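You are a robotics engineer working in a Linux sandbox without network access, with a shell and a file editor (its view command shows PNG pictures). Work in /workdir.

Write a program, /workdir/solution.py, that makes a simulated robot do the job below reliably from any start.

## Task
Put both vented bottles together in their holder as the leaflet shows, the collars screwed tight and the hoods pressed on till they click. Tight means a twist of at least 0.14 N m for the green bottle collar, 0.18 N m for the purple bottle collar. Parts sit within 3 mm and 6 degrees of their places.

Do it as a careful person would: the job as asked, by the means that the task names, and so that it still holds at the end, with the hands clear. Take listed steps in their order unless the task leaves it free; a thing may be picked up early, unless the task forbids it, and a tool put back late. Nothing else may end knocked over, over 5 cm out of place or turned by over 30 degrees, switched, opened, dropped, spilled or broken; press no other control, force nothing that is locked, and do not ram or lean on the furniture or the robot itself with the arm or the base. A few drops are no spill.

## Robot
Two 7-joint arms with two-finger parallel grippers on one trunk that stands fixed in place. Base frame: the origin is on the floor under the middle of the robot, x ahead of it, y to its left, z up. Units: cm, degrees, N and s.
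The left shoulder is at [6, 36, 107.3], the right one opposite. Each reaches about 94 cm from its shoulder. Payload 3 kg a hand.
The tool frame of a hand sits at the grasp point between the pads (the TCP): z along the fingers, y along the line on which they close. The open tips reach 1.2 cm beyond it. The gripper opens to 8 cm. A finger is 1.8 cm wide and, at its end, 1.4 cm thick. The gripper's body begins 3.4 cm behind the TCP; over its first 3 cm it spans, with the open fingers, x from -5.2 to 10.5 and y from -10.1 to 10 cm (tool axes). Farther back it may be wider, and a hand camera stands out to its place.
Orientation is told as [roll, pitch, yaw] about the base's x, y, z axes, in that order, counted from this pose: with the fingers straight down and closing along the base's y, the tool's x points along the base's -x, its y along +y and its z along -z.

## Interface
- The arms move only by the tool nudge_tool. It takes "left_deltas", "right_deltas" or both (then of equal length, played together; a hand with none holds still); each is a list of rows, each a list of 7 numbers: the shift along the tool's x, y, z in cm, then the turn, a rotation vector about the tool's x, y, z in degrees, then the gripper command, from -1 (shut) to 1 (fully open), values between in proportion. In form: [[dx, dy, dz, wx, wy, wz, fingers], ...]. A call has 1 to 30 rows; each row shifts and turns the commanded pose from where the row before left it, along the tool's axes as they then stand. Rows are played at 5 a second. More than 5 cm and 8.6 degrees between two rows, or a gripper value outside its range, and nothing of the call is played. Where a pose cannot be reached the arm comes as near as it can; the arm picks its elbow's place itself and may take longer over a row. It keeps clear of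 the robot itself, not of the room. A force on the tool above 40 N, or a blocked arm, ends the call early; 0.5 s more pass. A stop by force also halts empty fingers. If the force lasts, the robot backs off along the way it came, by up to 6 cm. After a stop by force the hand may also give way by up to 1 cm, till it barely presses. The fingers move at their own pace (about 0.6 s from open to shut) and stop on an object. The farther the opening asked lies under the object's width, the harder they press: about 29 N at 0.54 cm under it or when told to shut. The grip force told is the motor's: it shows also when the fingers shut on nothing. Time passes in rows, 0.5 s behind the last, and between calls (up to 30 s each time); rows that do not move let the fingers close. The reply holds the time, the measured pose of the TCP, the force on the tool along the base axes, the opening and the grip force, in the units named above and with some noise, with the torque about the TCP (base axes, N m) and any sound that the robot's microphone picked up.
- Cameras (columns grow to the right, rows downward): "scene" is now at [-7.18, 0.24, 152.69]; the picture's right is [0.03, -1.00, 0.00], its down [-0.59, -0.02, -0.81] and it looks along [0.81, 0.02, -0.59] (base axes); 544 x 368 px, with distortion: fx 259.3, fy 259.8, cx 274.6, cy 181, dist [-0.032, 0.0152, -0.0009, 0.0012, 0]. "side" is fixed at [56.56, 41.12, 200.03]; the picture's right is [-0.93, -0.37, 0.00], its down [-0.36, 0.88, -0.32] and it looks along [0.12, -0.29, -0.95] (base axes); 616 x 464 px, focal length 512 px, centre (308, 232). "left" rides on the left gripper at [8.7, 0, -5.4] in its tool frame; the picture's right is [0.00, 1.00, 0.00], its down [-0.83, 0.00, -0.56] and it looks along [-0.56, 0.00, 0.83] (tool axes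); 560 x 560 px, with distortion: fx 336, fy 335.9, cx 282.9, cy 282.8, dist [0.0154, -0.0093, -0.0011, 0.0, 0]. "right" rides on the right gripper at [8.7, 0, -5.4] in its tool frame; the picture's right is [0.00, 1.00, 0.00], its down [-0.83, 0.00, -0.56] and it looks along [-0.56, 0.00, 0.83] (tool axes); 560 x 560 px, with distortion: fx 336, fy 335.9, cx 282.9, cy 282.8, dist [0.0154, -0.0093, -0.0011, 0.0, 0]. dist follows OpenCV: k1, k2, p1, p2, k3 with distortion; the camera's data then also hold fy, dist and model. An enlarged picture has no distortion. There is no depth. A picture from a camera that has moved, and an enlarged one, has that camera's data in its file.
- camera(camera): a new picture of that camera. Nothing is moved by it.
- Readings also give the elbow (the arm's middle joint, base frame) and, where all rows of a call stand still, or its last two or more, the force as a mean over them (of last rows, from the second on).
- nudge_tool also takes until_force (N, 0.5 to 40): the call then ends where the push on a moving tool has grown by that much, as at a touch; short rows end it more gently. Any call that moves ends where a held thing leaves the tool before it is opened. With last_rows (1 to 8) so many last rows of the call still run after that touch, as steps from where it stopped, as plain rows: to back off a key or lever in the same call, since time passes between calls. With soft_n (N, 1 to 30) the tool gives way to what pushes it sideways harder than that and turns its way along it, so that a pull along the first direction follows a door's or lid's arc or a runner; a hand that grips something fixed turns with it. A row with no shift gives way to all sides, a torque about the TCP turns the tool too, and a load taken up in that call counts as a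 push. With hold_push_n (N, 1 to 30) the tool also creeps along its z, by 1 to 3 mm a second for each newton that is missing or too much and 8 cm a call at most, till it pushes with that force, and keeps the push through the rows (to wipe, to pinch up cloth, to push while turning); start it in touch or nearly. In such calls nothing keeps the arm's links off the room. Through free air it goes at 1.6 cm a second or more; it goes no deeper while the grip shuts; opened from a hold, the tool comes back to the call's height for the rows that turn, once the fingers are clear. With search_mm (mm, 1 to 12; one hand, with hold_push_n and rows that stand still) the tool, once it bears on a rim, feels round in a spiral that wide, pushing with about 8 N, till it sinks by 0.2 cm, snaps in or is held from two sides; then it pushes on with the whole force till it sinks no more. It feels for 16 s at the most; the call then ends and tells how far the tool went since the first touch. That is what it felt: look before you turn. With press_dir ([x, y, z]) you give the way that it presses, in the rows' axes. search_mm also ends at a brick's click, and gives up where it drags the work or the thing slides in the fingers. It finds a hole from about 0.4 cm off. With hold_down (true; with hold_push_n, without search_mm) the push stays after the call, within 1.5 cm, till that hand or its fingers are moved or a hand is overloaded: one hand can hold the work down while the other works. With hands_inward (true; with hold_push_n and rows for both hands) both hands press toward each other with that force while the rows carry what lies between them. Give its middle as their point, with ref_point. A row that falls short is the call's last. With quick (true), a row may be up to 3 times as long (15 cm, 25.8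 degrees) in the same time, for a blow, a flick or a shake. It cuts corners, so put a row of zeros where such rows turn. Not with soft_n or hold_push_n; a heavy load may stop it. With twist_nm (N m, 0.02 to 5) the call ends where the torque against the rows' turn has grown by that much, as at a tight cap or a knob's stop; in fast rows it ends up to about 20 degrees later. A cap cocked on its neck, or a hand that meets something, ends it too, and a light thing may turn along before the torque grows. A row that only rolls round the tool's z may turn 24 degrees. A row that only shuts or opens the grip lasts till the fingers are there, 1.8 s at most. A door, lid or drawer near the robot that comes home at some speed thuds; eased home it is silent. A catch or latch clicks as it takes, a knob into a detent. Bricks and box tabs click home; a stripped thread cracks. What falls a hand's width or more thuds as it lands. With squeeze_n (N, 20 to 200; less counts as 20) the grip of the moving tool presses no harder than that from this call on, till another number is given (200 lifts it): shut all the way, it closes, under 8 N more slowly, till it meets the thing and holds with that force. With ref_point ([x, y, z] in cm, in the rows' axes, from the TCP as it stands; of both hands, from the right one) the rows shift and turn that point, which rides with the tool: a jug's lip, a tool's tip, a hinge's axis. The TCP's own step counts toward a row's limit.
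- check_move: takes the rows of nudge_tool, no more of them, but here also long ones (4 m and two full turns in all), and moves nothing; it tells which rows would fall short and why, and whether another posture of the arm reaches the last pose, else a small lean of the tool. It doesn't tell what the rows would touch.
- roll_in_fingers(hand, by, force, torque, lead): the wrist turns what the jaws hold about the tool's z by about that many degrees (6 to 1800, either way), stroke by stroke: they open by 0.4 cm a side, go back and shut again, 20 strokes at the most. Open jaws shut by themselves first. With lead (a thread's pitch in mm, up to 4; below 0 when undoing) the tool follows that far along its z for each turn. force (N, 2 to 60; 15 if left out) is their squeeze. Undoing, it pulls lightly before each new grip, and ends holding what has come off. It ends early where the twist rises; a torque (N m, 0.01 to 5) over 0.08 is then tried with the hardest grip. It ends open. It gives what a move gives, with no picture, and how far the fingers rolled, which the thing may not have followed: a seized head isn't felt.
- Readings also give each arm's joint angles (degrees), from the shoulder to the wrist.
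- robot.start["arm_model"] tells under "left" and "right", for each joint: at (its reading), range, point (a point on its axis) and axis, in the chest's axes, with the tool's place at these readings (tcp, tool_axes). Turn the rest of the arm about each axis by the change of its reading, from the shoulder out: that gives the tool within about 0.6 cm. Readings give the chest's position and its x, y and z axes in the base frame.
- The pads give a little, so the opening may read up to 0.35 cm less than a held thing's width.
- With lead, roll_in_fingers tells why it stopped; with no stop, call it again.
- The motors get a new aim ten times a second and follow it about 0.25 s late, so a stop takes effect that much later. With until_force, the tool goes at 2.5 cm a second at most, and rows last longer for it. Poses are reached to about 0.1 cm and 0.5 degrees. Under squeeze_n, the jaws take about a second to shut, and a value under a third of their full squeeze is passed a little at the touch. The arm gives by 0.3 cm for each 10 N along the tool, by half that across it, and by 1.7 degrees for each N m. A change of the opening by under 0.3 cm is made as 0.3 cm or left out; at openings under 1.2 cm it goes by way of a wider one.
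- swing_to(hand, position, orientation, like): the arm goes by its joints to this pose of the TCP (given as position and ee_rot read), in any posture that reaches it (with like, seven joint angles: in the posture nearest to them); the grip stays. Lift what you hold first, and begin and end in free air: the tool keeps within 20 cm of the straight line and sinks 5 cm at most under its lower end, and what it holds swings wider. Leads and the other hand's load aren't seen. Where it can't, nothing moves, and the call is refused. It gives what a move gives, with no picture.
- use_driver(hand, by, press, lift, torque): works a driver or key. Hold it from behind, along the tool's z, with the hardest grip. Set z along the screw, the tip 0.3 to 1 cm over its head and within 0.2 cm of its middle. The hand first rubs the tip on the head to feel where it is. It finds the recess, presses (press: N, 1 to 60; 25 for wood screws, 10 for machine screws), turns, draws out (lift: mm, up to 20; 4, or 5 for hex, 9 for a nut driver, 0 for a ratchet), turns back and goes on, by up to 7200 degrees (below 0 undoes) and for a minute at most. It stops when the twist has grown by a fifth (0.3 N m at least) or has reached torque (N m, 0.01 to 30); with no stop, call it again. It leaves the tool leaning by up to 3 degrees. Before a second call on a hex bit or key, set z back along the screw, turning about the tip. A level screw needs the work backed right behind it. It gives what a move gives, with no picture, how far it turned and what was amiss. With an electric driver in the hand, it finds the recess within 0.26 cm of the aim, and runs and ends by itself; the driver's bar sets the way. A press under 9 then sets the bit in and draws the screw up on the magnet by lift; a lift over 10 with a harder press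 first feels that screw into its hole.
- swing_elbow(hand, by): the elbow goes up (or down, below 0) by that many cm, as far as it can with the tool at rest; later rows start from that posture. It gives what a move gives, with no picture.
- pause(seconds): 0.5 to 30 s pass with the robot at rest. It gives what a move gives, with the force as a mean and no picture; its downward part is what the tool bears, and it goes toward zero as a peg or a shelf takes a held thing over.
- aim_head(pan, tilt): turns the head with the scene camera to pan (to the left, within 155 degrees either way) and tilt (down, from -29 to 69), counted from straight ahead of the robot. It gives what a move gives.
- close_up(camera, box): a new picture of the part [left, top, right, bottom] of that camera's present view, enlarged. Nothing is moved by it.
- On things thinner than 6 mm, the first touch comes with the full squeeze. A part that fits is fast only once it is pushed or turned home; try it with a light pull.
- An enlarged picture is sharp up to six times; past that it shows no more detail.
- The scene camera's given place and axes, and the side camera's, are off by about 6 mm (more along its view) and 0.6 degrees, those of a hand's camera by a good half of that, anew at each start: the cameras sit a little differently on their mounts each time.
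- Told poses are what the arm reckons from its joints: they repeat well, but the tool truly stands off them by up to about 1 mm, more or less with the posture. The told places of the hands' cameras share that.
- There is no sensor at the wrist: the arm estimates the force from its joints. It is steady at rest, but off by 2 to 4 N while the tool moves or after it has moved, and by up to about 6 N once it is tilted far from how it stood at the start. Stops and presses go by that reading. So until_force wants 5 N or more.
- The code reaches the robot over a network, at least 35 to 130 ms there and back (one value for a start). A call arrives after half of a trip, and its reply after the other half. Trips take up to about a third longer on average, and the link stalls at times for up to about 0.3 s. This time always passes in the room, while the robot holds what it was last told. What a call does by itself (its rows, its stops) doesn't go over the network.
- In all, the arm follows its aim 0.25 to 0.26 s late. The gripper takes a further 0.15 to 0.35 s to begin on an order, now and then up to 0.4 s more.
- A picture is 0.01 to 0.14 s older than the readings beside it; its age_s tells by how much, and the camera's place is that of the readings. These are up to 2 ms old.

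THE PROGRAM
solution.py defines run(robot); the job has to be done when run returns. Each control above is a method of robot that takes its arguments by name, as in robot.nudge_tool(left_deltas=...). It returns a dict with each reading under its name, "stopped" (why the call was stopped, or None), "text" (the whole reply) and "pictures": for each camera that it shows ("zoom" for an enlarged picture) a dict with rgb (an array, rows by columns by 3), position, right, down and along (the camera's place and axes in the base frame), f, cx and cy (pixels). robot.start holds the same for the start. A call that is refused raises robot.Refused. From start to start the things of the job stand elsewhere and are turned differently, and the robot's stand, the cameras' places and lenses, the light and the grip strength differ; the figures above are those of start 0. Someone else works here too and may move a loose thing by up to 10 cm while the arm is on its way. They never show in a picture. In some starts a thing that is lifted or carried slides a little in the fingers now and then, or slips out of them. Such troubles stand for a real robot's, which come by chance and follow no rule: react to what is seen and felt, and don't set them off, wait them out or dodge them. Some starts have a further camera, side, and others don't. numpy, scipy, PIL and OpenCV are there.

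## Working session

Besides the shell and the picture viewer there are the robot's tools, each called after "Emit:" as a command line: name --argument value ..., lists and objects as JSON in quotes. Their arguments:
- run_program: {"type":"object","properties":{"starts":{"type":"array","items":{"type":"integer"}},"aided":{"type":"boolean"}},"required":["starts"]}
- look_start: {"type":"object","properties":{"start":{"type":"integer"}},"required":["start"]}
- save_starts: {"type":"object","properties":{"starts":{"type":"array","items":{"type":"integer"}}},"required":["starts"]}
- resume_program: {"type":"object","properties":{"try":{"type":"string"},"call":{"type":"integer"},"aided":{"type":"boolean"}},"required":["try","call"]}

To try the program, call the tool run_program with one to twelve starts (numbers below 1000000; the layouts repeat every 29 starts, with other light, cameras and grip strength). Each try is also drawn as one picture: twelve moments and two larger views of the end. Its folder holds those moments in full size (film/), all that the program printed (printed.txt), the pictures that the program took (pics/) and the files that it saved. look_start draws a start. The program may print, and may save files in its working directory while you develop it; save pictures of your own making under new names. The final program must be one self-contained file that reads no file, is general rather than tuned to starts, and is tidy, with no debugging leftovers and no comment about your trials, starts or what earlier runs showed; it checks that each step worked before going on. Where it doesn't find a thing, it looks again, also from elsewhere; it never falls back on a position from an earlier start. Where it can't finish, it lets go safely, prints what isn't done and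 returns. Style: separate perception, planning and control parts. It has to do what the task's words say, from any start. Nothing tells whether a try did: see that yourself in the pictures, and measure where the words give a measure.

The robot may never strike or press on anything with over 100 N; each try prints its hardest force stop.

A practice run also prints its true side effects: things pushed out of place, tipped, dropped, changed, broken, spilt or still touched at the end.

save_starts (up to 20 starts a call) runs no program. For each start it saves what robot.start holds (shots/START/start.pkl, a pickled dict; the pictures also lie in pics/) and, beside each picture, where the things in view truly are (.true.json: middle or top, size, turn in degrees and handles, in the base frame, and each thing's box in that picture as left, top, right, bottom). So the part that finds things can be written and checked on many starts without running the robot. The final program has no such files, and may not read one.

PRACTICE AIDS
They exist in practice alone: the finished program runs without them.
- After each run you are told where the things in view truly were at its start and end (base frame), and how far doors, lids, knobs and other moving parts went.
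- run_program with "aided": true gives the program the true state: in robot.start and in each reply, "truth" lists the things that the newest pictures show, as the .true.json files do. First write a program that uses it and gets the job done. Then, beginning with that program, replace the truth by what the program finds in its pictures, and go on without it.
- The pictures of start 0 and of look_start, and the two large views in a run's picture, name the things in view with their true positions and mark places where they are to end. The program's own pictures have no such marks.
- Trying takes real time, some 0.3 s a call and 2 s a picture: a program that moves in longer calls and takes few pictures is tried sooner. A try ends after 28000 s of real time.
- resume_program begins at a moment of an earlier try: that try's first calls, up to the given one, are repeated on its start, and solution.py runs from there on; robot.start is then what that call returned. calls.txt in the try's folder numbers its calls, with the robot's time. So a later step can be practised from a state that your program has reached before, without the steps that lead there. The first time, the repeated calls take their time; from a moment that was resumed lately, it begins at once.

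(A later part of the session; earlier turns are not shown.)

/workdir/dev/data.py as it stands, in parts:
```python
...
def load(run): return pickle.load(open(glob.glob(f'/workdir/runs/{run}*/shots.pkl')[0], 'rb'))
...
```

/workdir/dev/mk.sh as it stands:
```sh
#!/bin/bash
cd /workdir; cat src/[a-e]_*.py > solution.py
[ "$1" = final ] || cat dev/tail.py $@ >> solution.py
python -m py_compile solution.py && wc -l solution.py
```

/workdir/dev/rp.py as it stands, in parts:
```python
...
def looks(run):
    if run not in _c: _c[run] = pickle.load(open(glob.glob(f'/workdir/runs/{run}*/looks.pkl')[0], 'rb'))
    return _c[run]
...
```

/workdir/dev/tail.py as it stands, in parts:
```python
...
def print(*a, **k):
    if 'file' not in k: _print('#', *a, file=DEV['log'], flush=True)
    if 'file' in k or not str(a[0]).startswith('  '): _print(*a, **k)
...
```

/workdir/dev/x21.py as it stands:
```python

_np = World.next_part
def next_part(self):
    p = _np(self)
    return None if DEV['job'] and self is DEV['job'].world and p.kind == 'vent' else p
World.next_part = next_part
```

Emit:
run_program --starts '[0,3,4]' --aided true

```text
start 0: the program ran to its end; ended at 122 s after 79 calls; force stops 0; side effects: none; picture: runs/052_start0/film.png
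truly, at the start (base frame, cm): twin bottle holder middle [75.0, 1.8, 92.8], turned -65.0 degrees; tall vented bottle middle [76.0, 28.5, 98.1], turned -91.0 degrees; wide vent tube middle [76.6, 36.5, 98.1], turned 179.0 degrees; wide latex teat middle [68.4, 20.6, 93.4], turned 179.0 degrees; short vented bottle middle [78.7, -25.6, 96.6], turned -85.0 degrees; narrow vent tube middle [79.9, -33.6, 96.6], turned -175.0 degrees; narrow latex teat middle [70.5, -18.4, 93.4], turned -175.0 degrees; green bottle collar middle [75.9, 20.0, 92.5], turned 179.0 degrees; green teat hood middle [68.0, 28.6, 93.6], turned 179.0 degrees; purple bottle collar middle [77.9, -17.2, 92.5], turned -175.0 degrees; purple teat hood middle [70.7, -26.4, 93.6], turned -175.0 degrees; short bottle rack middle [74.6, -25.5, 94.7], turned -85.0 degrees; tall bottle rack middle [72.0, 28.0, 96.2], turned -91.0 degrees
truly, at the end (base frame, cm): twin bottle holder middle [74.9, 1.7, 92.8], turned -86.0 degrees; tall vented bottle middle [74.5, 6.8, 98.5], turned -126.0 degrees; wide vent tube middle [76.6, 36.5, 98.1], turned 179.0 degrees; wide latex teat middle [68.4, 20.6, 93.4], turned 179.0 degrees; short vented bottle middle [75.2, -3.5, 97.0], turned -70.0 degrees; narrow vent tube middle [79.9, -33.6, 96.6], turned -175.0 degrees; narrow latex teat middle [70.5, -18.4, 93.4], turned -175.0 degrees; green bottle collar middle [75.9, 20.0, 92.5], turned 179.0 degrees; green teat hood middle [68.0, 28.6, 93.6], turned 179.0 degrees; purple bottle collar middle [77.9, -17.2, 92.5], turned -175.0 degrees; purple teat hood middle [70.7, -26.4, 93.6], turned -175.0 degrees; tall bottle rack middle [72.0, 28.0, 96.2], turned -91.0 degrees; short bottle rack middle [74.6, -25.5,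 94.7], turned -85.0 degrees
Not done: purple vent, purple teat, purple collar, purple hood, green vent, green teat, green collar, green hood
calls 79 pics 26 real 158 cpu 29

start 3: the program ran to its end; ended at 123 s after 76 calls; force stops 0; side effects: none; picture: runs/052_start3/film.png
truly, at the start (base frame, cm): twin bottle holder middle [78.8, 1.5, 92.8], turned -74.0 degrees; tall vented bottle middle [74.9, 28.1, 98.1], turned -93.0 degrees; wide vent tube middle [75.8, 36.0, 98.1], turned 177.0 degrees; wide latex teat middle [67.1, 20.4, 93.4], turned 177.0 degrees; short vented bottle middle [80.2, -25.0, 96.6], turned -88.0 degrees; narrow vent tube middle [81.0, -33.0, 96.6], turned -178.0 degrees; narrow latex teat middle [72.4, -17.3, 93.4], turned -178.0 degrees; green bottle collar middle [74.5, 19.6, 92.5], turned 177.0 degrees; green teat hood middle [66.9, 28.4, 93.6], turned 177.0 degrees; purple bottle collar middle [79.8, -16.5, 92.5], turned -178.0 degrees; purple teat hood middle [72.2, -25.3, 93.6], turned -178.0 degrees; short bottle rack middle [76.2, -24.7, 94.7], turned -88.0 degrees; tall bottle rack middle [70.9, 27.7, 96.2], turned -93.0 degrees
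truly, at the end (base frame, cm): twin bottle holder middle [75.7, 1.7, 92.8], turned -96.0 degrees; tall vented bottle middle [76.2, 6.9, 98.5], turned -122.0 degrees; wide vent tube middle [75.8, 36.0, 98.1], turned 177.0 degrees; wide latex teat middle [67.1, 20.4, 93.4], turned 177.0 degrees; short vented bottle middle [75.1, -3.5, 97.0], turned -75.0 degrees; narrow vent tube middle [81.0, -33.0, 96.6], turned -178.0 degrees; narrow latex teat middle [72.4, -17.3, 93.4], turned -178.0 degrees; green bottle collar middle [74.5, 19.6, 92.5], turned 177.0 degrees; green teat hood middle [66.9, 28.4, 93.6], turned 177.0 degrees; purple bottle collar middle [79.8, -16.5, 92.5], turned -178.0 degrees; purple teat hood middle [72.2, -25.3, 93.6], turned -178.0 degrees; tall bottle rack middle [70.9, 27.7, 96.2], turned -93.0 degrees; short bottle rack middle [76.2, -24.7, 94.7], turned -88.0 degrees
Not done: purple vent, purple teat, purple collar, purple hood, green vent, green teat, green collar, green hood
calls 76 pics 25 real 158 cpu 30

start 4: the program ran to its end; ended at 128 s after 78 calls; force stops 0; side effects: none; picture: runs/052_start4/film.png
truly, at the start (base frame, cm): twin bottle holder middle [78.1, 4.7, 92.8], turned -87.0 degrees; tall vented bottle middle [75.7, 29.3, 98.1], turned -89.0 degrees; wide vent tube middle [76.1, 37.3, 98.1], turned -179.0 degrees; wide latex teat middle [68.4, 21.2, 93.4], turned -179.0 degrees; short vented bottle middle [78.1, -21.5, 96.6], turned -87.0 degrees; narrow vent tube middle [79.0, -29.5, 96.6], turned -177.0 degrees; narrow latex teat middle [70.1, -14.0, 93.4], turned -177.0 degrees; green bottle collar middle [75.9, 20.8, 92.5], turned -179.0 degrees; green teat hood middle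 [67.7, 29.1, 93.6], turned -179.0 degrees; purple bottle collar middle [77.6, -13.1, 92.5], turned -177.0 degrees; purple teat hood middle [70.1, -22.0, 93.6], turned -177.0 degrees; tall bottle rack middle [71.8, 28.7, 96.2], turned -89.0 degrees; short bottle rack middle [74.0, -21.3, 94.7], turned -87.0 degrees; bottle leaflet middle [91.5, 38.5, 104.3], turned -90.0 degrees
truly, at the end (base frame, cm): twin bottle holder middle [75.1, 4.7, 92.8], turned -103.0 degrees; tall vented bottle middle [76.2, 9.8, 98.5], turned -119.0 degrees; wide vent tube middle [76.1, 37.3, 98.1], turned -179.0 degrees; wide latex teat middle [68.4, 21.2, 93.4], turned -179.0 degrees; short vented bottle middle [74.0, -0.3, 97.0], turned -70.0 degrees; narrow vent tube middle [79.0, -29.5, 96.6], turned -177.0 degrees; narrow latex teat middle [70.1, -14.0, 93.4], turned -177.0 degrees; green bottle collar middle [75.9, 20.8, 92.5], turned -179.0 degrees; green teat hood middle [67.7, 29.1, 93.6], turned -179.0 degrees; purple bottle collar middle [77.6, -13.1, 92.5], turned -177.0 degrees; purple teat hood middle [70.1, -22.0, 93.6], turned -177.0 degrees; tall bottle rack middle [71.8, 28.7, 96.2], turned -89.0 degrees; short bottle rack middle [74.0, -21.3, 94.7], turned -87.0 degrees
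Not done: purple vent, purple teat, purple collar, purple hood, green vent, green teat, green collar, green hood
calls 78 pics 25 real 164 cpu 31
```

```bash
cd /workdir; for s in 3 4; do grep -B9 -A10 "'squeeze_n': 40" runs/052_start$s/trace.txt | cut -c1-190; echo; done
```

```text
     find_standing green vent 0.06  q 0.00 0.3s
     find_holder True err [ 0.01 -0.12  0.03] tilt 0.0/0 q 0.16 3.0s
22 r 7  [80.09, -3.67, 107.72] [ -0. -14.  25.] F [-0.3, 0.6, 0.1] Tz -0.07 w 7.1 0.2 j 7 47 29 55 -23 67 7 
23 camera {'camera': 'right'}
     see_holder True err [-0.15  0.02  0.04] tilt 0.0/0 q 0.68 0.1s
24 r 7 {'until_force': 10} [80.01, -3.41, 97.41] [  0. -15.  25.] F [-1.5, -0.6, 0.9] Tz -0.05 w 7.1 0.0 j 4 50 30 67 -27 53 10 
25 camera {'camera': 'right'}
     see_holder True err [-0.15  0.    0.04] tilt 0.0/0 q 0.64 0.1s
26 r 3 {'until_force': 10} [79.97, -3.5, 93.89] [  0. -15.  25.] F [-0.4, 0.5, 1.6] Tz -0.03 w 7.1 0.1 j 5 52 28 68 -27 50 11 
27 r 1 {'squeeze_n': 40} [79.97, -3.52, 93.9] [  0. -15.  25.] F [-1.4, -0.4, 2.9] Tz 0.18 w 5.92 32.1 j 5 52 28 68 -27 50 11 
#    TRUTH 28 twin bottle holder [78.7, 1.6, 92.8] -> [75.8, 1.5, 93.1] tilt 0 yaw -74->-96
28 r 11 {'until_force': 10} [75.07, -3.67, 94.23] [ -0. -15.   3.] F [0.0, -0.2, -0.8] Tz -0.01 w 5.92 32.0 j 8 41 22 83 -28 46 39 
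29 r 2 {'until_force': 6} [74.96, -3.55, 93.9] [  0. -15.   3.] F [-1.0, 0.0, 0.3] Tz -0.08 w 5.92 32.0 j 8 41 22 83 -28 45 39 
     lower short -0.20 q 0.64 0.0s
30 r 1  [74.96, -3.54, 93.82] [  0. -15.   3.] F [-0.4, 0.0, 1.3] Tz -0.09 w 7.02 0.0 j 8 41 22 84 -28 45 39 
31 r 3  [74.98, -3.7, 98.88] [  0. -15.   3.] F [-0.3, -0.6, 0.4] Tz -0.14 w 7.02 0.1 j 6 38 25 82 -27 50 37 
32 camera {'camera': 'right'}
     see_holder True err [-0.08 -0.04  0.03] tilt 0.0/0 q 0.67 0.1s
33 r 9  [79.95, -25.2, 107.77] [  0. -20.  10.] F [-0.4, 1.5, 1.2] Tz -0.23 w 4.52 0.0 j -15 28 29 88 -16 47 7 
34 camera {'camera': 'right'}

     find_holder True err [ 0.05 -0.14  0.01] tilt 0.0/0 q 0.12 3.0s
22 r 7  [78.33, -0.77, 107.63] [ -0. -15.  25.] F [-0.6, 0.5, 1.3] Tz -0.07 w 7.1 0.0 j 4 48 38 57 -31 67 13 
23 camera {'camera': 'right'}
     see_holder True err [ 0.01 -0.06  0.02] tilt 0.0/0 q 0.71 0.1s
24 r 7 {'until_force': 10} [78.42, -0.49, 97.41] [  0. -15.  25.] F [0.9, 0.5, 1.7] Tz 0.06 w 7.1 0.1 j 3 51 35 67 -33 55 15 
25 r 1 {'until_force': 10} [78.32, -0.6, 97.39] [  0. -15.  25.] F [1.3, 0.8, 1.8] Tz -0.08 w 7.1 0.2 j 3 51 35 67 -33 55 15 
26 camera {'camera': 'right'}
     see_holder True err [-0.06 -0.06 -0.03] tilt 0.0/0 q 0.58 0.7s
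27 r 3 {'until_force': 10} [78.17, -0.54, 93.8] [ -0. -15.  25.] F [0.1, 0.1, 1.2] Tz 0.03 w 7.1 0.1 j 2 53 36 69 -36 51 17 
28 r 1 {'squeeze_n': 40} [78.17, -0.58, 93.79] [ -0. -15.  25.] F [0.5, -0.3, 1.3] Tz -0.05 w 6.0 39.8 j 2 53 35 69 -36 51 17 
#    TRUTH 29 twin bottle holder [78.0, 4.7, 92.8] -> [75.1, 4.7, 93.2] tilt 0 yaw -87->-103
29 r 10 {'until_force': 10} [73.75, -0.43, 94.17] [ -0. -15.   9.] F [0.9, -0.6, -1.0] Tz -0.28 w 6.0 39.8 j 4 44 32 82 -36 47 39 
30 r 2 {'until_force': 6} [73.74, -0.42, 93.79] [ -0. -15.   9.] F [-1.1, 0.3, 1.5] Tz 0.02 w 6.0 40.3 j 4 44 31 82 -36 47 39 
     lower short -0.20 q 0.58 0.0s
31 r 1  [73.76, -0.36, 93.69] [ -0. -15.   9.] F [-0.4, 0.1, 1.8] Tz -0.04 w 7.1 0.0 j 4 44 31 82 -36 47 39 
32 r 3  [73.72, -0.44, 98.87] [ -0. -15.   9.] F [0.2, 0.2, 0.2] Tz -0.22 w 7.1 0.0 j 3 40 33 81 -33 51 36 
33 camera {'camera': 'right'}
     see_holder True err [-0.02 -0.03 -0.05] tilt 0.0/0 q 0.61 0.1s
34 r 9  [77.94, -21.65, 107.7] [ -0. -20.  10.] F [0.0, 1.0, 2.1] Tz -0.06 w 4.5 0.0 j -20 27 38 92 -24 46 15 
35 camera {'camera': 'right'}
```

```bash
cd /workdir; sed -e 's/p.kind == .vent./p.kind == "bottle"/' dev/x21.py > dev/x22.py; echo "DRAWS = (4.3,)" >> dev/x22.py; dev/mk.sh dev/x22.py
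```

```text
1984 solution.py
```

Emit:
run_program --starts '[3]' --aided true

```text
start 3: the program ran to its end; ended at 68 s after 36 calls; force stops 0; side effects: none; picture: runs/053_start3/film.png
truly, at the start (base frame, cm): twin bottle holder middle [78.8, 1.5, 92.8], turned -74.0 degrees; tall vented bottle middle [74.9, 28.1, 98.1], turned -93.0 degrees; wide vent tube middle [75.8, 36.0, 98.1], turned 177.0 degrees; wide latex teat middle [67.1, 20.4, 93.4], turned 177.0 degrees; short vented bottle middle [80.2, -25.0, 96.6], turned -88.0 degrees; narrow vent tube middle [81.0, -33.0, 96.6], turned -178.0 degrees; narrow latex teat middle [72.4, -17.3, 93.4], turned -178.0 degrees; green bottle collar middle [74.5, 19.6, 92.5], turned 177.0 degrees; green teat hood middle [66.9, 28.4, 93.6], turned 177.0 degrees; purple bottle collar middle [79.8, -16.5, 92.5], turned -178.0 degrees; purple teat hood middle [72.2, -25.3, 93.6], turned -178.0 degrees; short bottle rack middle [76.2, -24.7, 94.7], turned -88.0 degrees; tall bottle rack middle [70.9, 27.7, 96.2], turned -93.0 degrees
truly, at the end (base frame, cm): twin bottle holder middle [74.5, 1.5, 92.8], turned -96.0 degrees; tall vented bottle middle [74.9, 28.1, 98.1], turned -93.0 degrees; wide vent tube middle [75.8, 36.0, 98.1], turned 177.0 degrees; wide latex teat middle [67.1, 20.4, 93.4], turned 177.0 degrees; short vented bottle middle [80.2, -25.0, 96.6], turned -88.0 degrees; narrow vent tube middle [81.0, -33.0, 96.6], turned -178.0 degrees; narrow latex teat middle [72.4, -17.3, 93.4], turned -178.0 degrees; green bottle collar middle [74.5, 19.6, 92.5], turned 177.0 degrees; green teat hood middle [66.9, 28.4, 93.6], turned 177.0 degrees; purple bottle collar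 middle [79.8, -16.5, 92.5], turned -178.0 degrees; purple teat hood middle [72.2, -25.3, 93.6], turned -178.0 degrees; tall bottle rack middle [70.9, 27.7, 96.2], turned -93.0 degrees; short bottle rack middle [76.2, -24.7, 94.7], turned -88.0 degrees
Not done: purple bottle, purple vent, purple teat, purple collar, purple hood, green bottle, green vent, green teat, green collar, green hood
calls 36 pics 13 real 78 cpu 22
```

```bash
cd /workdir; dev/mk.sh
```

```text
1977 solution.py
```

Emit:
run_program --starts '[58,61,65,67,88,91,93,99,68,95,87,90]'

```text
start 58: the program ran to its end; ended at 440 s after 275 calls; force stops 0; side effects: none; picture: runs/054_start58/film.png
truly, at the start (base frame, cm): twin bottle holder middle [75.0, 1.8, 92.8], turned -65.0 degrees; tall vented bottle middle [76.0, 28.5, 98.1], turned -91.0 degrees; wide vent tube middle [76.6, 36.5, 98.1], turned 179.0 degrees; wide latex teat middle [68.4, 20.6, 93.4], turned 179.0 degrees; short vented bottle middle [78.7, -25.6, 96.6], turned -85.0 degrees; narrow vent tube middle [79.9, -33.6, 96.6], turned -175.0 degrees; narrow latex teat middle [70.5, -18.4, 93.4], turned -175.0 degrees; green bottle collar middle [75.9, 20.0, 92.5], turned 179.0 degrees; green teat hood middle [68.0, 28.6, 93.6], turned 179.0 degrees; purple bottle collar middle [77.9, -17.2, 92.5], turned -175.0 degrees; purple teat hood middle [70.7, -26.4, 93.6], turned -175.0 degrees; tall bottle rack middle [72.0, 28.0, 96.2], turned -91.0 degrees; short bottle rack middle [74.6, -25.5, 94.7], turned -85.0 degrees
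truly, at the end (base frame, cm): twin bottle holder middle [74.9, 1.8, 92.8], turned -86.0 degrees; tall vented bottle middle [74.5, 7.0, 98.5], turned -126.0 degrees; wide vent tube middle [74.4, 7.0, 101.0], turned 154.0 degrees; wide latex teat middle [68.4, 20.6, 93.4], turned 179.0 degrees; short vented bottle middle [75.2, -3.3, 97.0], turned -75.0 degrees; narrow vent tube middle [75.2, -3.3, 99.5], turned -145.0 degrees; narrow latex teat middle [67.1, -4.9, 92.1], turned 61.0 degrees; green bottle collar middle [75.9, 20.0, 92.5], turned 179.0 degrees; green teat hood middle [68.0, 28.6, 93.6], turned 179.0 degrees; purple bottle collar middle [77.9, -17.2, 92.5], turned -175.0 degrees; purple teat hood middle [70.7, -26.4, 93.6], turned -175.0 degrees; tall bottle rack middle [72.0, 28.0, 96.2], turned -91.0 degrees; short bottle rack middle [74.6, -25.5, 94.7], turned -85.0 degrees
Trouble: the purple teat slipped out of the fingers
Trouble: no hand can take the purple teat
Trouble: the purple teat is not to be found
Trouble: the purple teat is not to be found
Trouble: no hand can take the purple teat
Trouble: the purple teat is not to be found
Not done: purple teat, purple collar, purple hood, green teat, green collar, green hood
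calls 275 pics 100 real 612 cpu 79

start 61: the program ran to its end; ended at 867 s after 566 calls; force stops 0; side effects: none; picture: runs/054_start61/film.png
truly, at the start (base frame, cm): twin bottle holder middle [78.8, 1.5, 92.8], turned -74.0 degrees; tall vented bottle middle [74.9, 28.1, 98.1], turned -93.0 degrees; wide vent tube middle [75.8, 36.0, 98.1], turned 177.0 degrees; wide latex teat middle [67.1, 20.4, 93.4], turned 177.0 degrees; short vented bottle middle [80.2, -25.0, 96.6], turned -88.0 degrees; narrow vent tube middle [81.0, -33.0, 96.6], turned -178.0 degrees; narrow latex teat middle [72.4, -17.3, 93.4], turned -178.0 degrees; green bottle collar middle [74.5, 19.6, 92.5], turned 177.0 degrees; green teat hood middle [66.9, 28.4, 93.6], turned 177.0 degrees; purple bottle collar middle [79.8, -16.5, 92.5], turned -178.0 degrees; purple teat hood middle [72.2, -25.3, 93.6], turned -178.0 degrees; tall bottle rack middle [70.9, 27.7, 96.2], turned -93.0 degrees; short bottle rack middle [76.2, -24.7, 94.7], turned -88.0 degrees; bottle leaflet middle [91.5, 38.5, 104.3], turned -90.0 degrees
truly, at the end (base frame, cm): twin bottle holder middle [76.0, 1.5, 92.8], turned -97.0 degrees; tall vented bottle middle [76.5, 6.7, 98.5], turned -124.0 degrees; wide vent tube middle [76.5, 6.7, 101.0], turned 149.0 degrees; wide latex teat middle [76.5, 6.6, 107.5], turned 141.0 degrees; short vented bottle middle [75.4, -3.6, 97.0], turned -79.0 degrees; narrow vent tube middle [75.3, -3.6, 99.5], turned -155.0 degrees; narrow latex teat middle [75.4, -3.6, 104.5], turned -152.0 degrees; green bottle collar middle [76.5, 6.7, 105.2], turned -101.0 degrees; green teat hood middle [76.5, 6.7, 108.0], turned 158.0 degrees; purple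 bottle collar middle [75.4, -3.6, 102.2], turned 35.0 degrees; purple teat hood middle [75.4, -3.6, 105.0], turned -162.0 degrees; tall bottle rack middle [70.9, 27.7, 96.2], turned -93.0 degrees; short bottle rack middle [76.2, -24.7, 94.7], turned -88.0 degrees
plan left 25 turn 50 lean 0 25 0.0
plan right -20 turn 10 lean 7 65 0.0
Both bottles are together.
calls 566 pics 87 real 1883 cpu 60

start 65: the program ran to its end; ended at 866 s after 576 calls; force stops 0; side effects: none; picture: runs/054_start65/film.png
truly, at the start (base frame, cm): twin bottle holder middle [76.6, 4.2, 92.8], turned -103.0 degrees; tall vented bottle middle [74.7, 30.8, 98.1], turned -90.0 degrees; wide vent tube middle [75.2, 38.8, 98.1], turned -180.0 degrees; wide latex teat middle [67.3, 22.8, 93.4], turned -180.0 degrees; short vented bottle middle [79.6, -21.9, 96.6], turned -83.0 degrees; narrow vent tube middle [81.0, -29.7, 96.6], turned -173.0 degrees; narrow latex teat middle [71.3, -14.8, 93.4], turned -173.0 degrees; green bottle collar middle [74.8, 22.3, 92.5], turned -180.0 degrees; green teat hood middle [66.7, 30.8, 93.6], turned -180.0 degrees; purple bottle collar middle [78.7, -13.4, 92.5], turned -173.0 degrees; purple teat hood middle [71.7, -22.8, 93.6], turned -173.0 degrees; tall bottle rack middle [70.7, 30.3, 96.2], turned -90.0 degrees; short bottle rack middle [75.6, -21.8, 94.7], turned -83.0 degrees
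truly, at the end (base frame, cm): twin bottle holder middle [74.5, 4.3, 92.8], turned -102.0 degrees; tall vented bottle middle [75.5, 9.4, 98.5], turned -123.0 degrees; wide vent tube middle [75.6, 9.4, 101.0], turned 165.0 degrees; wide latex teat middle [75.5, 9.4, 107.5], turned 144.0 degrees; short vented bottle middle [73.6, -0.8, 97.0], turned -68.0 degrees; narrow vent tube middle [73.6, -0.8, 99.5], turned -151.0 degrees; narrow latex teat middle [73.6, -0.8, 104.5], turned -145.0 degrees; green bottle collar middle [75.5, 9.4, 105.2], turned -57.0 degrees; green teat hood middle [75.5, 9.4, 108.0], turned 168.0 degrees; purple bottle collar middle [73.6, -0.8, 102.2], turned 4.0 degrees; purple teat hood middle [73.6, -0.8, 105.0], turned -161.0 degrees; tall bottle rack middle [70.7, 30.3, 96.2], turned -90.0 degrees; short bottle rack middle [75.6, -21.8, 94.7], turned -83.0 degrees
plan left 25 turn 50 lean 0 25 0.0
plan right -10 turn 25 lean 3 70 0.0
Both bottles are together.
calls 576 pics 85 real 1849 cpu 55

start 67: the program ran to its end; ended at 851 s after 533 calls; force stops 0; side effects: none; picture: runs/054_start67/film.png
truly, at the start (base frame, cm): twin bottle holder middle [78.6, 2.8, 92.8], turned -99.0 degrees; tall vented bottle middle [76.5, 29.0, 98.1], turned -90.0 degrees; wide vent tube middle [77.0, 37.0, 98.1], turned 180.0 degrees; wide latex teat middle [69.0, 21.0, 93.4], turned 180.0 degrees; short vented bottle middle [79.8, -23.3, 96.6], turned -73.0 degrees; narrow vent tube middle [82.6, -30.9, 96.6], turned -163.0 degrees; narrow latex teat middle [70.3, -17.8, 93.4], turned -163.0 degrees; green bottle collar middle [76.5, 20.5, 92.5], turned 180.0 degrees; green teat hood middle [68.5, 29.0, 93.6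], turned 180.0 degrees; purple bottle collar middle [77.4, -15.2, 92.5], turned -163.0 degrees; purple teat hood middle [72.2, -25.6, 93.6], turned -163.0 degrees; short bottle rack middle [75.9, -24.0, 94.7], turned -73.0 degrees; tall bottle rack middle [72.5, 28.5, 96.2], turned -90.0 degrees; bottle leaflet middle [91.5, 38.5, 104.3], turned -90.0 degrees; dark coffee pod middle [91.0, -34.0, 92.3], turned -90.0 degrees
truly, at the end (base frame, cm): twin bottle holder middle [75.7, 2.7, 92.8], turned -102.0 degrees; tall vented bottle middle [76.7, 7.8, 98.5], turned -122.0 degrees; wide vent tube middle [76.7, 7.8, 101.0], turned 159.0 degrees; wide latex teat middle [76.6, 7.9, 107.5], turned 147.0 degrees; short vented bottle middle [74.7, -2.4, 97.0], turned -59.0 degrees; narrow vent tube middle [74.7, -2.4, 99.5], turned -145.0 degrees; narrow latex teat middle [74.7, -2.4, 104.5], turned -146.0 degrees; green bottle collar middle [76.7, 7.8, 105.2], turned -64.0 degrees; green teat hood middle [76.7, 7.8, 108.0], turned 165.0 degrees; purple bottle collar middle [74.7, -2.4, 102.2], turned -38.0 degrees; purple teat hood middle [74.7, -2.4, 105.0], turned -148.0 degrees; tall bottle rack middle [72.5, 28.5, 96.2], turned -90.0 degrees; short bottle rack middle [75.9, -24.0, 94.7], turned -73.0 degrees
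plan left 25 turn 50 lean 0 30 0.0
plan right -10 turn 25 lean 9 70 0.0
Both bottles are together.
calls 533 pics 85 real 1800 cpu 56

start 88: the program ran to its end; ended at 733 s after 460 calls; force stops 0; side effects: none; picture: runs/054_start88/film.png
truly, at the start (base frame, cm): twin bottle holder middle [76.9, 2.7, 92.8], turned -85.0 degrees; tall vented bottle middle [74.9, 33.2, 98.1], turned -90.0 degrees; wide vent tube middle [75.3, 41.2, 98.1], turned -180.0 degrees; wide latex teat middle [67.4, 25.2, 93.4], turned -180.0 degrees; short vented bottle middle [77.0, -22.8, 96.6], turned -79.0 degrees; narrow vent tube middle [79.1, -30.5, 96.6], turned -169.0 degrees; narrow latex teat middle [68.1, -16.4, 93.4], turned -169.0 degrees; green bottle collar middle [74.9, 24.7, 92.5], turned -180.0 degrees; green teat hood middle [66.9, 33.2, 93.6], turned -180.0 degrees; purple bottle collar middle [75.4, -14.4, 92.5], turned -169.0 degrees; purple teat hood middle [69.2, -24.4, 93.6], turned -169.0 degrees; short bottle rack middle [73.0, -23.1, 94.7], turned -79.0 degrees; coffee bean dish middle [94.0, -18.0, 93.3], turned -90.0 degrees; dark coffee pod middle [91.0, -34.0, 92.3], turned -90.0 degrees; tall bottle rack middle [70.9, 32.7, 96.2], turned -90.0 degrees; mild coffee pod middle [91.0, -39.5, 92.3], turned -90.0 degrees
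truly, at the end (base frame, cm): twin bottle holder middle [75.9, 2.5, 92.8], turned -102.0 degrees; tall vented bottle middle [77.0, 7.6, 98.5], turned -112.0 degrees; wide vent tube middle [76.9, 7.6, 101.0], turned 152.0 degrees; wide latex teat middle [76.9, 7.6, 107.5], turned 147.0 degrees; short vented bottle middle [74.9, -2.6, 97.0], turned -63.0 degrees; narrow vent tube middle [74.9, -2.5, 99.5], turned -152.0 degrees; narrow latex teat middle [74.9, -2.5, 104.5], turned -154.0 degrees; green bottle collar middle [77.0, 7.6, 105.3], turned 1.0 degrees; green teat hood middle [77.0, 7.6, 108.0], turned 165.0 degrees; purple bottle collar middle [74.9, -2.6, 102.2], turned -34.0 degrees; purple teat hood middle [74.9, -2.6, 105.0], turned -153.0 degrees; tall bottle rack middle [70.9, 32.7, 96.2], turned -90.0 degrees; short bottle rack middle [73.0, -23.1, 94.7], turned -79.0 degrees
plan left 25 turn 50 lean 5 35 2.2
plan right -10 turn 25 lean 9 70 0.0
Both bottles are together.
calls 460 pics 85 real 1463 cpu 54

start 91: the program ran to its end; ended at 826 s after 525 calls; force stops 0; side effects: none; picture: runs/054_start91/film.png
truly, at the start (base frame, cm): twin bottle holder middle [78.1, 4.7, 92.8], turned -87.0 degrees; tall vented bottle middle [75.7, 29.3, 98.1], turned -89.0 degrees; wide vent tube middle [76.1, 37.3, 98.1], turned -179.0 degrees; wide latex teat middle [68.4, 21.2, 93.4], turned -179.0 degrees; short vented bottle middle [78.1, -21.5, 96.6], turned -87.0 degrees; narrow vent tube middle [79.0, -29.5, 96.6], turned -177.0 degrees; narrow latex teat middle [70.1, -14.0, 93.4], turned -177.0 degrees; green bottle collar middle [75.9, 20.8, 92.5], turned -179.0 degrees; green teat hood middle [67.7, 29.1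, 93.6], turned -179.0 degrees; purple bottle collar middle [77.6, -13.1, 92.5], turned -177.0 degrees; purple teat hood middle [70.1, -22.0, 93.6], turned -177.0 degrees; tall bottle rack middle [71.8, 28.7, 96.2], turned -89.0 degrees; bottle leaflet middle [91.5, 38.5, 104.3], turned -90.0 degrees; short bottle rack middle [74.0, -21.3, 94.7], turned -87.0 degrees
truly, at the end (base frame, cm): twin bottle holder middle [75.2, 4.7, 92.8], turned -103.0 degrees; tall vented bottle middle [76.4, 9.8, 98.5], turned -111.0 degrees; wide vent tube middle [76.4, 9.8, 101.0], turned 160.0 degrees; wide latex teat middle [76.4, 9.8, 107.5], turned 148.0 degrees; short vented bottle middle [74.1, -0.3, 97.0], turned -78.0 degrees; narrow vent tube middle [74.1, -0.3, 99.5], turned -163.0 degrees; narrow latex teat middle [74.2, -0.3, 104.5], turned -158.0 degrees; green bottle collar middle [76.4, 9.8, 105.2], turned -71.0 degrees; green teat hood middle [76.4, 9.8, 108.0], turned 166.0 degrees; purple bottle collar middle [74.1, -0.3, 102.2], turned 20.0 degrees; purple teat hood middle [74.1, -0.3, 105.0], turned -164.0 degrees; tall bottle rack middle [71.8, 28.7, 96.2], turned -89.0 degrees; short bottle rack middle [74.0, -21.3, 94.7], turned -87.0 degrees
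plan left 25 turn 50 lean 5 35 2.2
plan right -15 turn 20 lean 5 70 0.0
Both bottles are together.
calls 525 pics 85 real 1649 cpu 60

start 93: the program ran to its end; ended at 774 s after 503 calls; force stops 0; side effects: none; picture: runs/054_start93/film.png
truly, at the start (base frame, cm): twin bottle holder middle [78.6, 2.3, 92.8], turned -91.0 degrees; tall vented bottle middle [76.5, 29.0, 98.1], turned -90.0 degrees; wide vent tube middle [77.0, 37.0, 98.1], turned 180.0 degrees; wide latex teat middle [69.0, 21.0, 93.4], turned 180.0 degrees; short vented bottle middle [80.6, -25.5, 96.6], turned -89.0 degrees; narrow vent tube middle [81.2, -33.5, 96.6], turned -179.0 degrees; narrow latex teat middle [73.0, -17.6, 93.4], turned -179.0 degrees; green bottle collar middle [76.5, 20.5, 92.5], turned 180.0 degrees; green teat hood middle [68.5, 29.0, 93.6], turned 180.0 degrees; purple bottle collar middle [80.5, -17.0, 92.5], turned -179.0 degrees; purple teat hood middle [72.6, -25.6, 93.6], turned -179.0 degrees; tall bottle rack middle [72.5, 28.5, 96.2], turned -90.0 degrees; short bottle rack middle [76.6, -25.1, 94.7], turned -89.0 degrees; bottle leaflet middle [91.5, 38.5, 104.3], turned -90.0 degrees
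truly, at the end (base frame, cm): twin bottle holder middle [75.4, 2.4, 92.8], turned -103.0 degrees; tall vented bottle middle [76.5, 7.6, 98.5], turned -122.0 degrees; wide vent tube middle [76.5, 7.5, 101.0], turned 152.0 degrees; wide latex teat middle [76.5, 7.5, 107.5], turned 149.0 degrees; short vented bottle middle [74.2, -2.5, 97.0], turned -79.0 degrees; narrow vent tube middle [74.1, -2.5, 99.5], turned -116.0 degrees; narrow latex teat middle [74.1, -2.6, 104.5], turned -97.0 degrees; green bottle collar middle [76.5, 7.6, 105.2], turned -31.0 degrees; green teat hood middle [76.5, 7.6, 108.0], turned 165.0 degrees; purple bottle collar middle [74.2, -2.5, 102.2], turned -64.0 degrees; purple teat hood middle [74.2, -2.5, 105.0], turned -164.0 degrees; tall bottle rack middle [72.5, 28.5, 96.2], turned -90.0 degrees; short bottle rack middle [76.6, -25.1, 94.7], turned -89.0 degrees
plan left 25 turn 50 lean 5 40 2.2
plan right -15 turn 20 lean 7 70 0.0
Both bottles are together.
calls 503 pics 85 real 1698 cpu 58

start 99: the program ran to its end; ended at 859 s after 547 calls; force stops 0; side effects: none; picture: runs/054_start99/film.png
truly, at the start (base frame, cm): twin bottle holder middle [76.1, 2.2, 92.8], turned -87.0 degrees; tall vented bottle middle [76.5, 29.0, 98.1], turned -90.0 degrees; wide vent tube middle [77.0, 37.0, 98.1], turned 180.0 degrees; wide latex teat middle [69.0, 21.0, 93.4], turned 180.0 degrees; short vented bottle middle [78.2, -25.0, 96.6], turned -104.0 degrees; narrow vent tube middle [76.7, -32.9, 96.6], turned 166.0 degrees; narrow latex teat middle [72.9, -15.4, 93.4], turned 166.0 degrees; green bottle collar middle [76.5, 20.5, 92.5], turned 180.0 degrees; green teat hood middle [68.5, 29.0, 93.6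], turned 180.0 degrees; purple bottle collar middle [80.3, -16.8, 92.5], turned 166.0 degrees; purple teat hood middle [70.4, -23.1, 93.6], turned 166.0 degrees; tall bottle rack middle [72.5, 28.5, 96.2], turned -90.0 degrees; short bottle rack middle [74.4, -23.6, 94.7], turned -104.0 degrees
truly, at the end (base frame, cm): twin bottle holder middle [76.2, 2.1, 92.8], turned -103.0 degrees; tall vented bottle middle [77.2, 7.1, 98.5], turned -112.0 degrees; wide vent tube middle [77.3, 7.1, 101.0], turned 158.0 degrees; wide latex teat middle [77.2, 7.0, 107.5], turned 139.0 degrees; short vented bottle middle [75.1, -3.0, 97.0], turned -97.0 degrees; narrow vent tube middle [75.1, -3.0, 99.5], turned -178.0 degrees; narrow latex teat middle [75.2, -3.0, 104.5], turned 153.0 degrees; green bottle collar middle [77.2, 7.1, 105.2], turned -100.0 degrees; green teat hood middle [77.2, 7.1, 108.0], turned 165.0 degrees; purple bottle collar middle [75.1, -3.0, 102.2], turned -43.0 degrees; purple teat hood middle [75.1, -3.0, 105.0], turned 165.0 degrees; tall bottle rack middle [72.5, 28.5, 96.2], turned -90.0 degrees; short bottle rack middle [74.4, -23.6, 94.7], turned -104.0 degrees
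plan left 25 turn 50 lean 5 35 2.2
plan right -20 turn 15 lean 9 70 0.0
Trouble: the purple hood has been moved
Both bottles are together.
calls 547 pics 93 real 1748 cpu 61

start 68: the program ran to its end; ended at 825 s after 544 calls; force stops 0; side effects: none; picture: runs/054_start68/film.png
truly, at the start (base frame, cm): twin bottle holder middle [71.3, -1.0, 92.8], turned -92.0 degrees; tall vented bottle middle [75.7, 27.6, 98.1], turned -89.0 degrees; wide vent tube middle [76.0, 35.6, 98.1], turned -179.0 degrees; wide latex teat middle [68.3, 19.5, 93.4], turned -179.0 degrees; short vented bottle middle [79.5, -27.6, 96.6], turned -97.0 degrees; narrow vent tube middle [79.0, -35.6, 96.6], turned 173.0 degrees; narrow latex teat middle [73.1, -18.7, 93.4], turned 173.0 degrees; green bottle collar middle [75.9, 19.1, 92.5], turned -179.0 degrees; green teat hood middle [67.7, 27.4, 93.6], turned -179.0 degrees; purple bottle collar middle [80.6, -19.2, 92.5], turned 173.0 degrees; purple teat hood middle [71.6, -26.6, 93.6], turned 173.0 degrees; tall bottle rack middle [71.7, 27.0, 96.2], turned -89.0 degrees; short bottle rack middle [75.6, -26.6, 94.7], turned -97.0 degrees; bottle leaflet middle [91.5, 38.5, 104.3], turned -90.0 degrees
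truly, at the end (base frame, cm): twin bottle holder middle [71.2, -1.0, 92.8], turned -92.0 degrees; tall vented bottle middle [71.5, 4.1, 98.5], turned -126.0 degrees; wide vent tube middle [71.4, 4.1, 101.0], turned 153.0 degrees; wide latex teat middle [71.5, 4.1, 107.5], turned 143.0 degrees; short vented bottle middle [70.9, -6.1, 97.0], turned -80.0 degrees; narrow vent tube middle [71.0, -6.1, 99.5], turned -167.0 degrees; narrow latex teat middle [71.0, -6.1, 104.5], turned 161.0 degrees; green bottle collar middle [71.5, 4.1, 105.3], turned -3.0 degrees; green teat hood middle [71.5, 4.1, 108.0], turned 165.0 degrees; purple bottle collar middle [70.9, -6.1, 102.2], turned -21.0 degrees; purple teat hood middle [70.9, -6.1, 105.0], turned -172.0 degrees; tall bottle rack middle [71.7, 27.1, 96.2], turned -88.0 degrees; short bottle rack middle [75.6, -26.6, 94.7], turned -97.0 degrees
plan left 20 turn 45 lean 0 15 0.0
plan right -5 turn 30 lean 0 75 0.0
Both bottles are together.
calls 544 pics 82 real 1725 cpu 50

start 95: the program ran to its end; ended at 796 s after 533 calls; force stops 0; side effects: none; picture: runs/054_start95/film.png
truly, at the start (base frame, cm): twin bottle holder middle [70.1, 4.4, 92.8], turned -84.0 degrees; tall vented bottle middle [76.5, 29.0, 98.1], turned -90.0 degrees; wide vent tube middle [77.0, 37.0, 98.1], turned 180.0 degrees; wide latex teat middle [69.0, 21.0, 93.4], turned 180.0 degrees; short vented bottle middle [77.5, -21.2, 96.6], turned -91.0 degrees; narrow vent tube middle [77.9, -29.2, 96.6], turned 179.0 degrees; narrow latex teat middle [70.1, -13.1, 93.4], turned 179.0 degrees; green bottle collar middle [76.5, 20.5, 92.5], turned 180.0 degrees; green teat hood middle [68.5, 29.0, 93.6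], turned 180.0 degrees; purple bottle collar middle [77.7, -12.7, 92.5], turned 179.0 degrees; purple teat hood middle [69.5, -21.1, 93.6], turned 179.0 degrees; short bottle rack middle [73.5, -20.6, 94.7], turned -91.0 degrees; tall bottle rack middle [72.5, 28.5, 96.2], turned -90.0 degrees
truly, at the end (base frame, cm): twin bottle holder middle [70.1, 4.5, 92.8], turned -84.0 degrees; tall vented bottle middle [69.7, 9.8, 98.5], turned -118.0 degrees; wide vent tube middle [69.7, 9.8, 101.0], turned 168.0 degrees; wide latex teat middle [69.6, 9.8, 107.5], turned -158.0 degrees; short vented bottle middle [70.6, -0.6, 97.0], turned -75.0 degrees; narrow vent tube middle [70.6, -0.7, 99.5], turned -161.0 degrees; narrow latex teat middle [70.6, -0.6, 104.5], turned 170.0 degrees; green bottle collar middle [69.7, 9.8, 105.2], turned -105.0 degrees; green teat hood middle [69.7, 9.8, 108.0], turned 165.0 degrees; purple bottle collar middle [70.6, -0.6, 102.2], turned -74.0 degrees; purple teat hood middle [70.6, -0.6, 105.0], turned -166.0 degrees; tall bottle rack middle [72.5, 28.5, 96.2], turned -90.0 degrees; short bottle rack middle [73.5, -20.6, 94.7], turned -91.0 degrees
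Trouble: the purple collar has been moved
plan right 40 turn 65 lean 0 35 2.2
plan right 5 turn 40 lean 0 75 0.0
Both bottles are together.
calls 533 pics 88 real 1607 cpu 55

start 87: the program ran to its end; ended at 830 s after 560 calls; force stops 0; side effects: none; picture: runs/054_start87/film.png
truly, at the start (base frame, cm): twin bottle holder middle [75.0, 1.8, 92.8], turned -65.0 degrees; tall vented bottle middle [76.0, 28.5, 98.1], turned -91.0 degrees; wide vent tube middle [76.6, 36.4, 98.1], turned 179.0 degrees; wide latex teat middle [68.4, 20.6, 93.4], turned 179.0 degrees; short vented bottle middle [78.7, -25.7, 96.6], turned -85.0 degrees; narrow vent tube middle [79.9, -33.6, 96.6], turned -175.0 degrees; narrow latex teat middle [70.5, -18.4, 93.4], turned -175.0 degrees; green bottle collar middle [75.9, 20.0, 92.5], turned 179.0 degrees; green teat hood middle [68.0, 28.6, 93.6], turned 179.0 degrees; purple bottle collar middle [77.9, -17.2, 92.5], turned -175.0 degrees; purple teat hood middle [70.7, -26.4, 93.6], turned -175.0 degrees; tall bottle rack middle [72.0, 28.0, 96.2], turned -91.0 degrees; bottle leaflet middle [91.5, 38.5, 104.3], turned -90.0 degrees; short bottle rack middle [74.6, -25.5, 94.7], turned -85.0 degrees
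truly, at the end (base frame, cm): twin bottle holder middle [75.0, 1.7, 92.8], turned -87.0 degrees; tall vented bottle middle [74.8, 6.8, 98.5], turned -122.0 degrees; wide vent tube middle [74.7, 6.8, 101.0], turned 156.0 degrees; wide latex teat middle [74.8, 6.8, 107.5], turned 144.0 degrees; short vented bottle middle [75.3, -3.4, 97.0], turned -77.0 degrees; narrow vent tube middle [75.4, -3.4, 99.5], turned -153.0 degrees; narrow latex teat middle [75.4, -3.4, 104.5], turned -154.0 degrees; green bottle collar middle [74.8, 6.8, 105.3], turned 1.0 degrees; green teat hood middle [74.8, 6.8, 108.0], turned 159.0 degrees; purple bottle collar middle [75.3, -3.4, 102.2], turned -42.0 degrees; purple teat hood middle [75.3, -3.4, 105.0], turned -159.0 degrees; tall bottle rack middle [72.0, 28.0, 96.2], turned -91.0 degrees; short bottle rack middle [74.6, -25.6, 94.7], turned -85.0 degrees
plan left 25 turn 50 lean 0 15 0.0
plan right 5 turn 40 lean 5 75 0.0
Both bottles are together.
calls 560 pics 85 real 1938 cpu 51

start 90: the program ran to its end; ended at 837 s after 545 calls; force stops 0; side effects: none; picture: runs/054_start90/film.png
truly, at the start (base frame, cm): twin bottle holder middle [78.8, 1.5, 92.8], turned -74.0 degrees; tall vented bottle middle [74.9, 28.1, 98.1], turned -93.0 degrees; wide vent tube middle [75.8, 36.0, 98.1], turned 177.0 degrees; wide latex teat middle [67.1, 20.4, 93.4], turned 177.0 degrees; short vented bottle middle [80.2, -25.0, 96.6], turned -88.0 degrees; narrow vent tube middle [81.0, -33.0, 96.6], turned -178.0 degrees; narrow latex teat middle [72.4, -17.3, 93.4], turned -178.0 degrees; green bottle collar middle [74.5, 19.6, 92.5], turned 177.0 degrees; green teat hood middle [66.9, 28.4, 93.6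], turned 177.0 degrees; purple bottle collar middle [79.8, -16.5, 92.5], turned -178.0 degrees; purple teat hood middle [72.2, -25.3, 93.6], turned -178.0 degrees; tall bottle rack middle [70.9, 27.7, 96.2], turned -93.0 degrees; short bottle rack middle [76.2, -24.7, 94.7], turned -88.0 degrees; bottle leaflet middle [91.5, 38.5, 104.3], turned -90.0 degrees; dark coffee pod middle [91.0, -34.0, 92.3], turned -90.0 degrees; coffee bean dish middle [94.0, -18.0, 93.3], turned -90.0 degrees
truly, at the end (base frame, cm): twin bottle holder middle [75.9, 1.7, 92.8], turned -96.0 degrees; tall vented bottle middle [76.4, 6.8, 98.5], turned -125.0 degrees; wide vent tube middle [76.5, 6.8, 101.0], turned 154.0 degrees; wide latex teat middle [76.5, 6.8, 107.5], turned 142.0 degrees; short vented bottle middle [75.4, -3.5, 97.0], turned -77.0 degrees; narrow vent tube middle [75.4, -3.5, 99.5], turned -152.0 degrees; narrow latex teat middle [75.4, -3.5, 104.5], turned -151.0 degrees; green bottle collar middle [76.4, 6.8, 105.2], turned -53.0 degrees; green teat hood middle [76.4, 6.8, 108.0], turned 158.0 degrees; purple bottle collar middle [75.4, -3.5, 102.2], turned -27.0 degrees; purple teat hood middle [75.4, -3.5, 105.0], turned -162.0 degrees; tall bottle rack middle [70.9, 27.9, 96.2], turned -92.0 degrees; short bottle rack middle [76.2, -24.7, 94.7], turned -88.0 degrees
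Trouble: the purple collar has been moved
plan left 25 turn 50 lean 5 30 2.2
plan right -15 turn 15 lean 7 65 0.0
Both bottles are together.
calls 545 pics 91 real 1695 cpu 62
```

```bash
cd /workdir; grep -B22 -A14 "slipped out" runs/054_start58/trace.txt | cut -c1-250
```

```text
115 l 2  [74.44, 7.02, 110.08] [  0. -20. -25.] F [0.5, -0.2, -1.7] Tz -0.04 w 3.41 0.0 j -15 32 48 86 -29 52 14 
116 camera {'camera': 'left'}
     see_stack True  q 0.70 0.1s
     sits green vent True [-0.18  0.12  0.17] tilt 0.4 q 0.91 0.0s
     see_seated green vent True   q 0.91 0.1s
117 l 12  [48.02, 38.0, 118.17] [  0. -15.   0.] F [-0.9, -0.4, -0.9] Tz -0.19 w 3.41 0.1 j -38 -39 27 138 23 63 -21 
118 r 9  [66.99, -18.55, 109.66] [  0. -20.  -0.] F [0.0, 0.6, 0.8] Tz 0.16 w 3.39 0.0 j -28 7 47 114 -16 42 27 
119 r 1  [67.06, -18.3, 109.54] [  0. -20.  -0.] F [0.1, 1.0, 1.2] Tz 0.24 w 3.39 0.1 j -28 7 46 114 -16 42 28 
120 camera {'camera': 'right'}
     see_again purple teat True  q 0.83 0.0s
121 r 8 {'until_force': 10} [70.35, -18.32, 98.37] [ -0. -20.   0.] F [0.4, 0.0, 1.0] Tz 0.25 w 3.39 0.1 j -21 23 39 112 -35 34 40 
122 camera {'camera': 'right'}
     see_again purple teat True  q 0.91 0.0s
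123 r 4 {'until_force': 10} [70.38, -18.43, 93.3] [  0. -20.  -0.] F [0.0, 1.0, 1.0] Tz 0.23 w 3.39 0.2 j -18 28 35 112 -42 29 45 
124 camera {'camera': 'right'}
     see_again purple teat True  q 0.86 0.1s
125 r 1 {'squeeze_n': 200} [70.38, -18.43, 93.32] [  0. -20.  -0.] F [0.1, 1.2, 1.1] Tz 0.25 w 1.94 26.6 j -18 28 35 112 -42 29 45 
126 r 2  [70.38, -18.43, 93.32] [  0. -20.  -0.] F [0.0, 0.9, 0.9] Tz 0.24 w 2.09 1.3 j -18 28 35 112 -42 29 45 STOP stopped in row 1 (right hand): the held thing left the tool; the commanded pose is now the
127 r 2  [70.38, -18.43, 93.32] [  0. -20.  -0.] F [0.0, 1.1, 0.7] Tz 0.24 w 2.11 1.6 j -18 28 35 112 -42 29 45 
128 r 2  [70.35, -18.42, 95.33] [  0. -20.  -0.] F [0.0, 0.6, 0.7] Tz 0.14 w 2.11 1.6 j -20 26 37 112 -39 31 43 
129 r 8  [75.16, -3.43, 110.76] [  0. -19.  25.] F [-1.9, -0.1, 1.3] Tz 0.1 w 2.02 0.1 j -8 36 47 78 -32 57 15  heard: thud
130 r 2  [75.15, -3.42, 110.73] [  0. -20.  25.] F [-1.4, 0.7, 0.8] Tz 0.01 w 2.02 0.1 j -8 36 47 78 -32 57 16 
# Trouble: the purple teat slipped out of the fingers
131 r 3  [75.19, -3.39, 115.68] [  0. -20.  25.] F [-1.1, -0.9, 0.4] Tz -0.02 w 2.02 0.0 j -7 35 47 72 -30 63 14 
132 r 7  [63.67, 5.03, 115.65] [  0. -10. -15.] F [-0.1, 0.3, 1.8] Tz 0.18 w 2.02 0.0 j 7 30 42 73 -28 79 64 
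133 camera {'camera': 'right'}
134 r 7  [66.01, -2.75, 115.68] [-0. -5. 25.] F [-0.4, 1.6, 1.4] Tz 0.08 w 2.02 0.1 j -9 28 51 78 -23 77 16 
135 camera {'camera': 'right'}
     see_holder False  q 0.58 0.4s
     find_holder True  q 0.10 3.1s
     see_stack True  q 0.75 0.0s
     see_seated purple teat False   q 0.00 0.1s
     see_stack True  q 0.64 0.0s
     see_seated purple teat False   q 0.00 0.1s
     see_stack True  q 0.75 0.0s
     sits purple vent True [ 0.22 -0.09 -0.25] tilt 1.2 q 0.82 0.0s
     see_seated purple vent True   q 0.82 0.0s
```

```bash
cd /workdir; cat > dev/t25.py <<'E'
import pickle, glob, numpy as np, sys
np.set_printoptions(precision=2, suppress=True)
names = [c+' '+k for c in ('purple','green') for k in ('bottle','vent','teat','collar','hood')]
for d in sorted(sum((glob.glob(f'runs/{r}_*') for r in sys.argv[1:]), [])):
    try: L = pickle.load(open(d+'/looks.pkl','rb'))
    except Exception: continue
    out = []; prev = None
    for n in sorted(L):
        l = L[n]; st = l['state']; a = st['arms'][l['side']=='right']
        if a[3] is not None:
            p = st['parts'][a[3]][0]; place, axes, w = l['hand']
            rel = (p[0]-place) @ axes; ax = p[1][:,2] @ axes
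            if prev and prev[0]==a[3]:
                dz = (rel-prev[1]) @ -prev[2]; ang = np.degrees(np.arccos(np.clip(ax@prev[2]/np.linalg.norm(ax)/np.linalg.norm(prev[2]),-1,1)))
                if abs(dz)>0.25 or ang>4: out.append('%s@%d dz %.2f ang %.0f' % (names[a[3]], n, dz, ang))
            prev = (a[3], rel, ax)
        else: prev = None
    tr = [l.strip()[9:] for l in open(d+'/printed.txt') if l.startswith('Trouble')]
    print(d[5:], '; '.join(out), '|', '; '.join(t for t in tr if 'slip' in t))
E
python dev/t25.py 045 046 049 050 054
```

```text
045_start0  | 
045_start1 green bottle@35 dz 0.69 ang 0 | 
045_start10  | 
045_start2  | 
045_start3  | 
045_start4  | 
045_start5  | 
045_start6  | 
045_start7  | 
045_start8  | 
046_start29  | 
046_start30  | 
046_start31  | 
046_start32  | 
046_start33  | 
046_start35  | 
046_start36  | 
046_start37  | 
046_start38 green collar@450 dz 0.71 ang 2 | 
046_start39 green collar@401 dz 0.64 ang 0 | 
046_start40  | 
046_start41  | 
049_start29  | 
049_start32  | 
049_start36  | 
049_start38  | 
049_start39  | the green teat slipped out of the fingers
049_start42  | 
050_start34  | 
050_start43  | 
050_start59 green collar@331 dz 1.22 ang 5 | 
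050_start60  | 
050_start62  | 
050_start63  | 
050_start64  | 
050_start66  | 
050_start69  | 
050_start70  | 
050_start71  | the purple bottle slipped out of the fingers; the green collar slipped out of the fingers
050_start72  | 
054_start58  | the purple teat slipped out of the fingers
054_start61 purple bottle@53 dz 0.38 ang 0 | 
054_start65  | 
054_start67  | 
054_start68 purple bottle@34 dz 0.94 ang 0 | 
054_start87  | 
054_start88  | 
054_start90  | 
054_start91  | 
054_start93  | 
054_start95 purple bottle@33 dz 0.27 ang 0 | 
054_start99 green collar@318 dz 0.45 ang 1 | 
```

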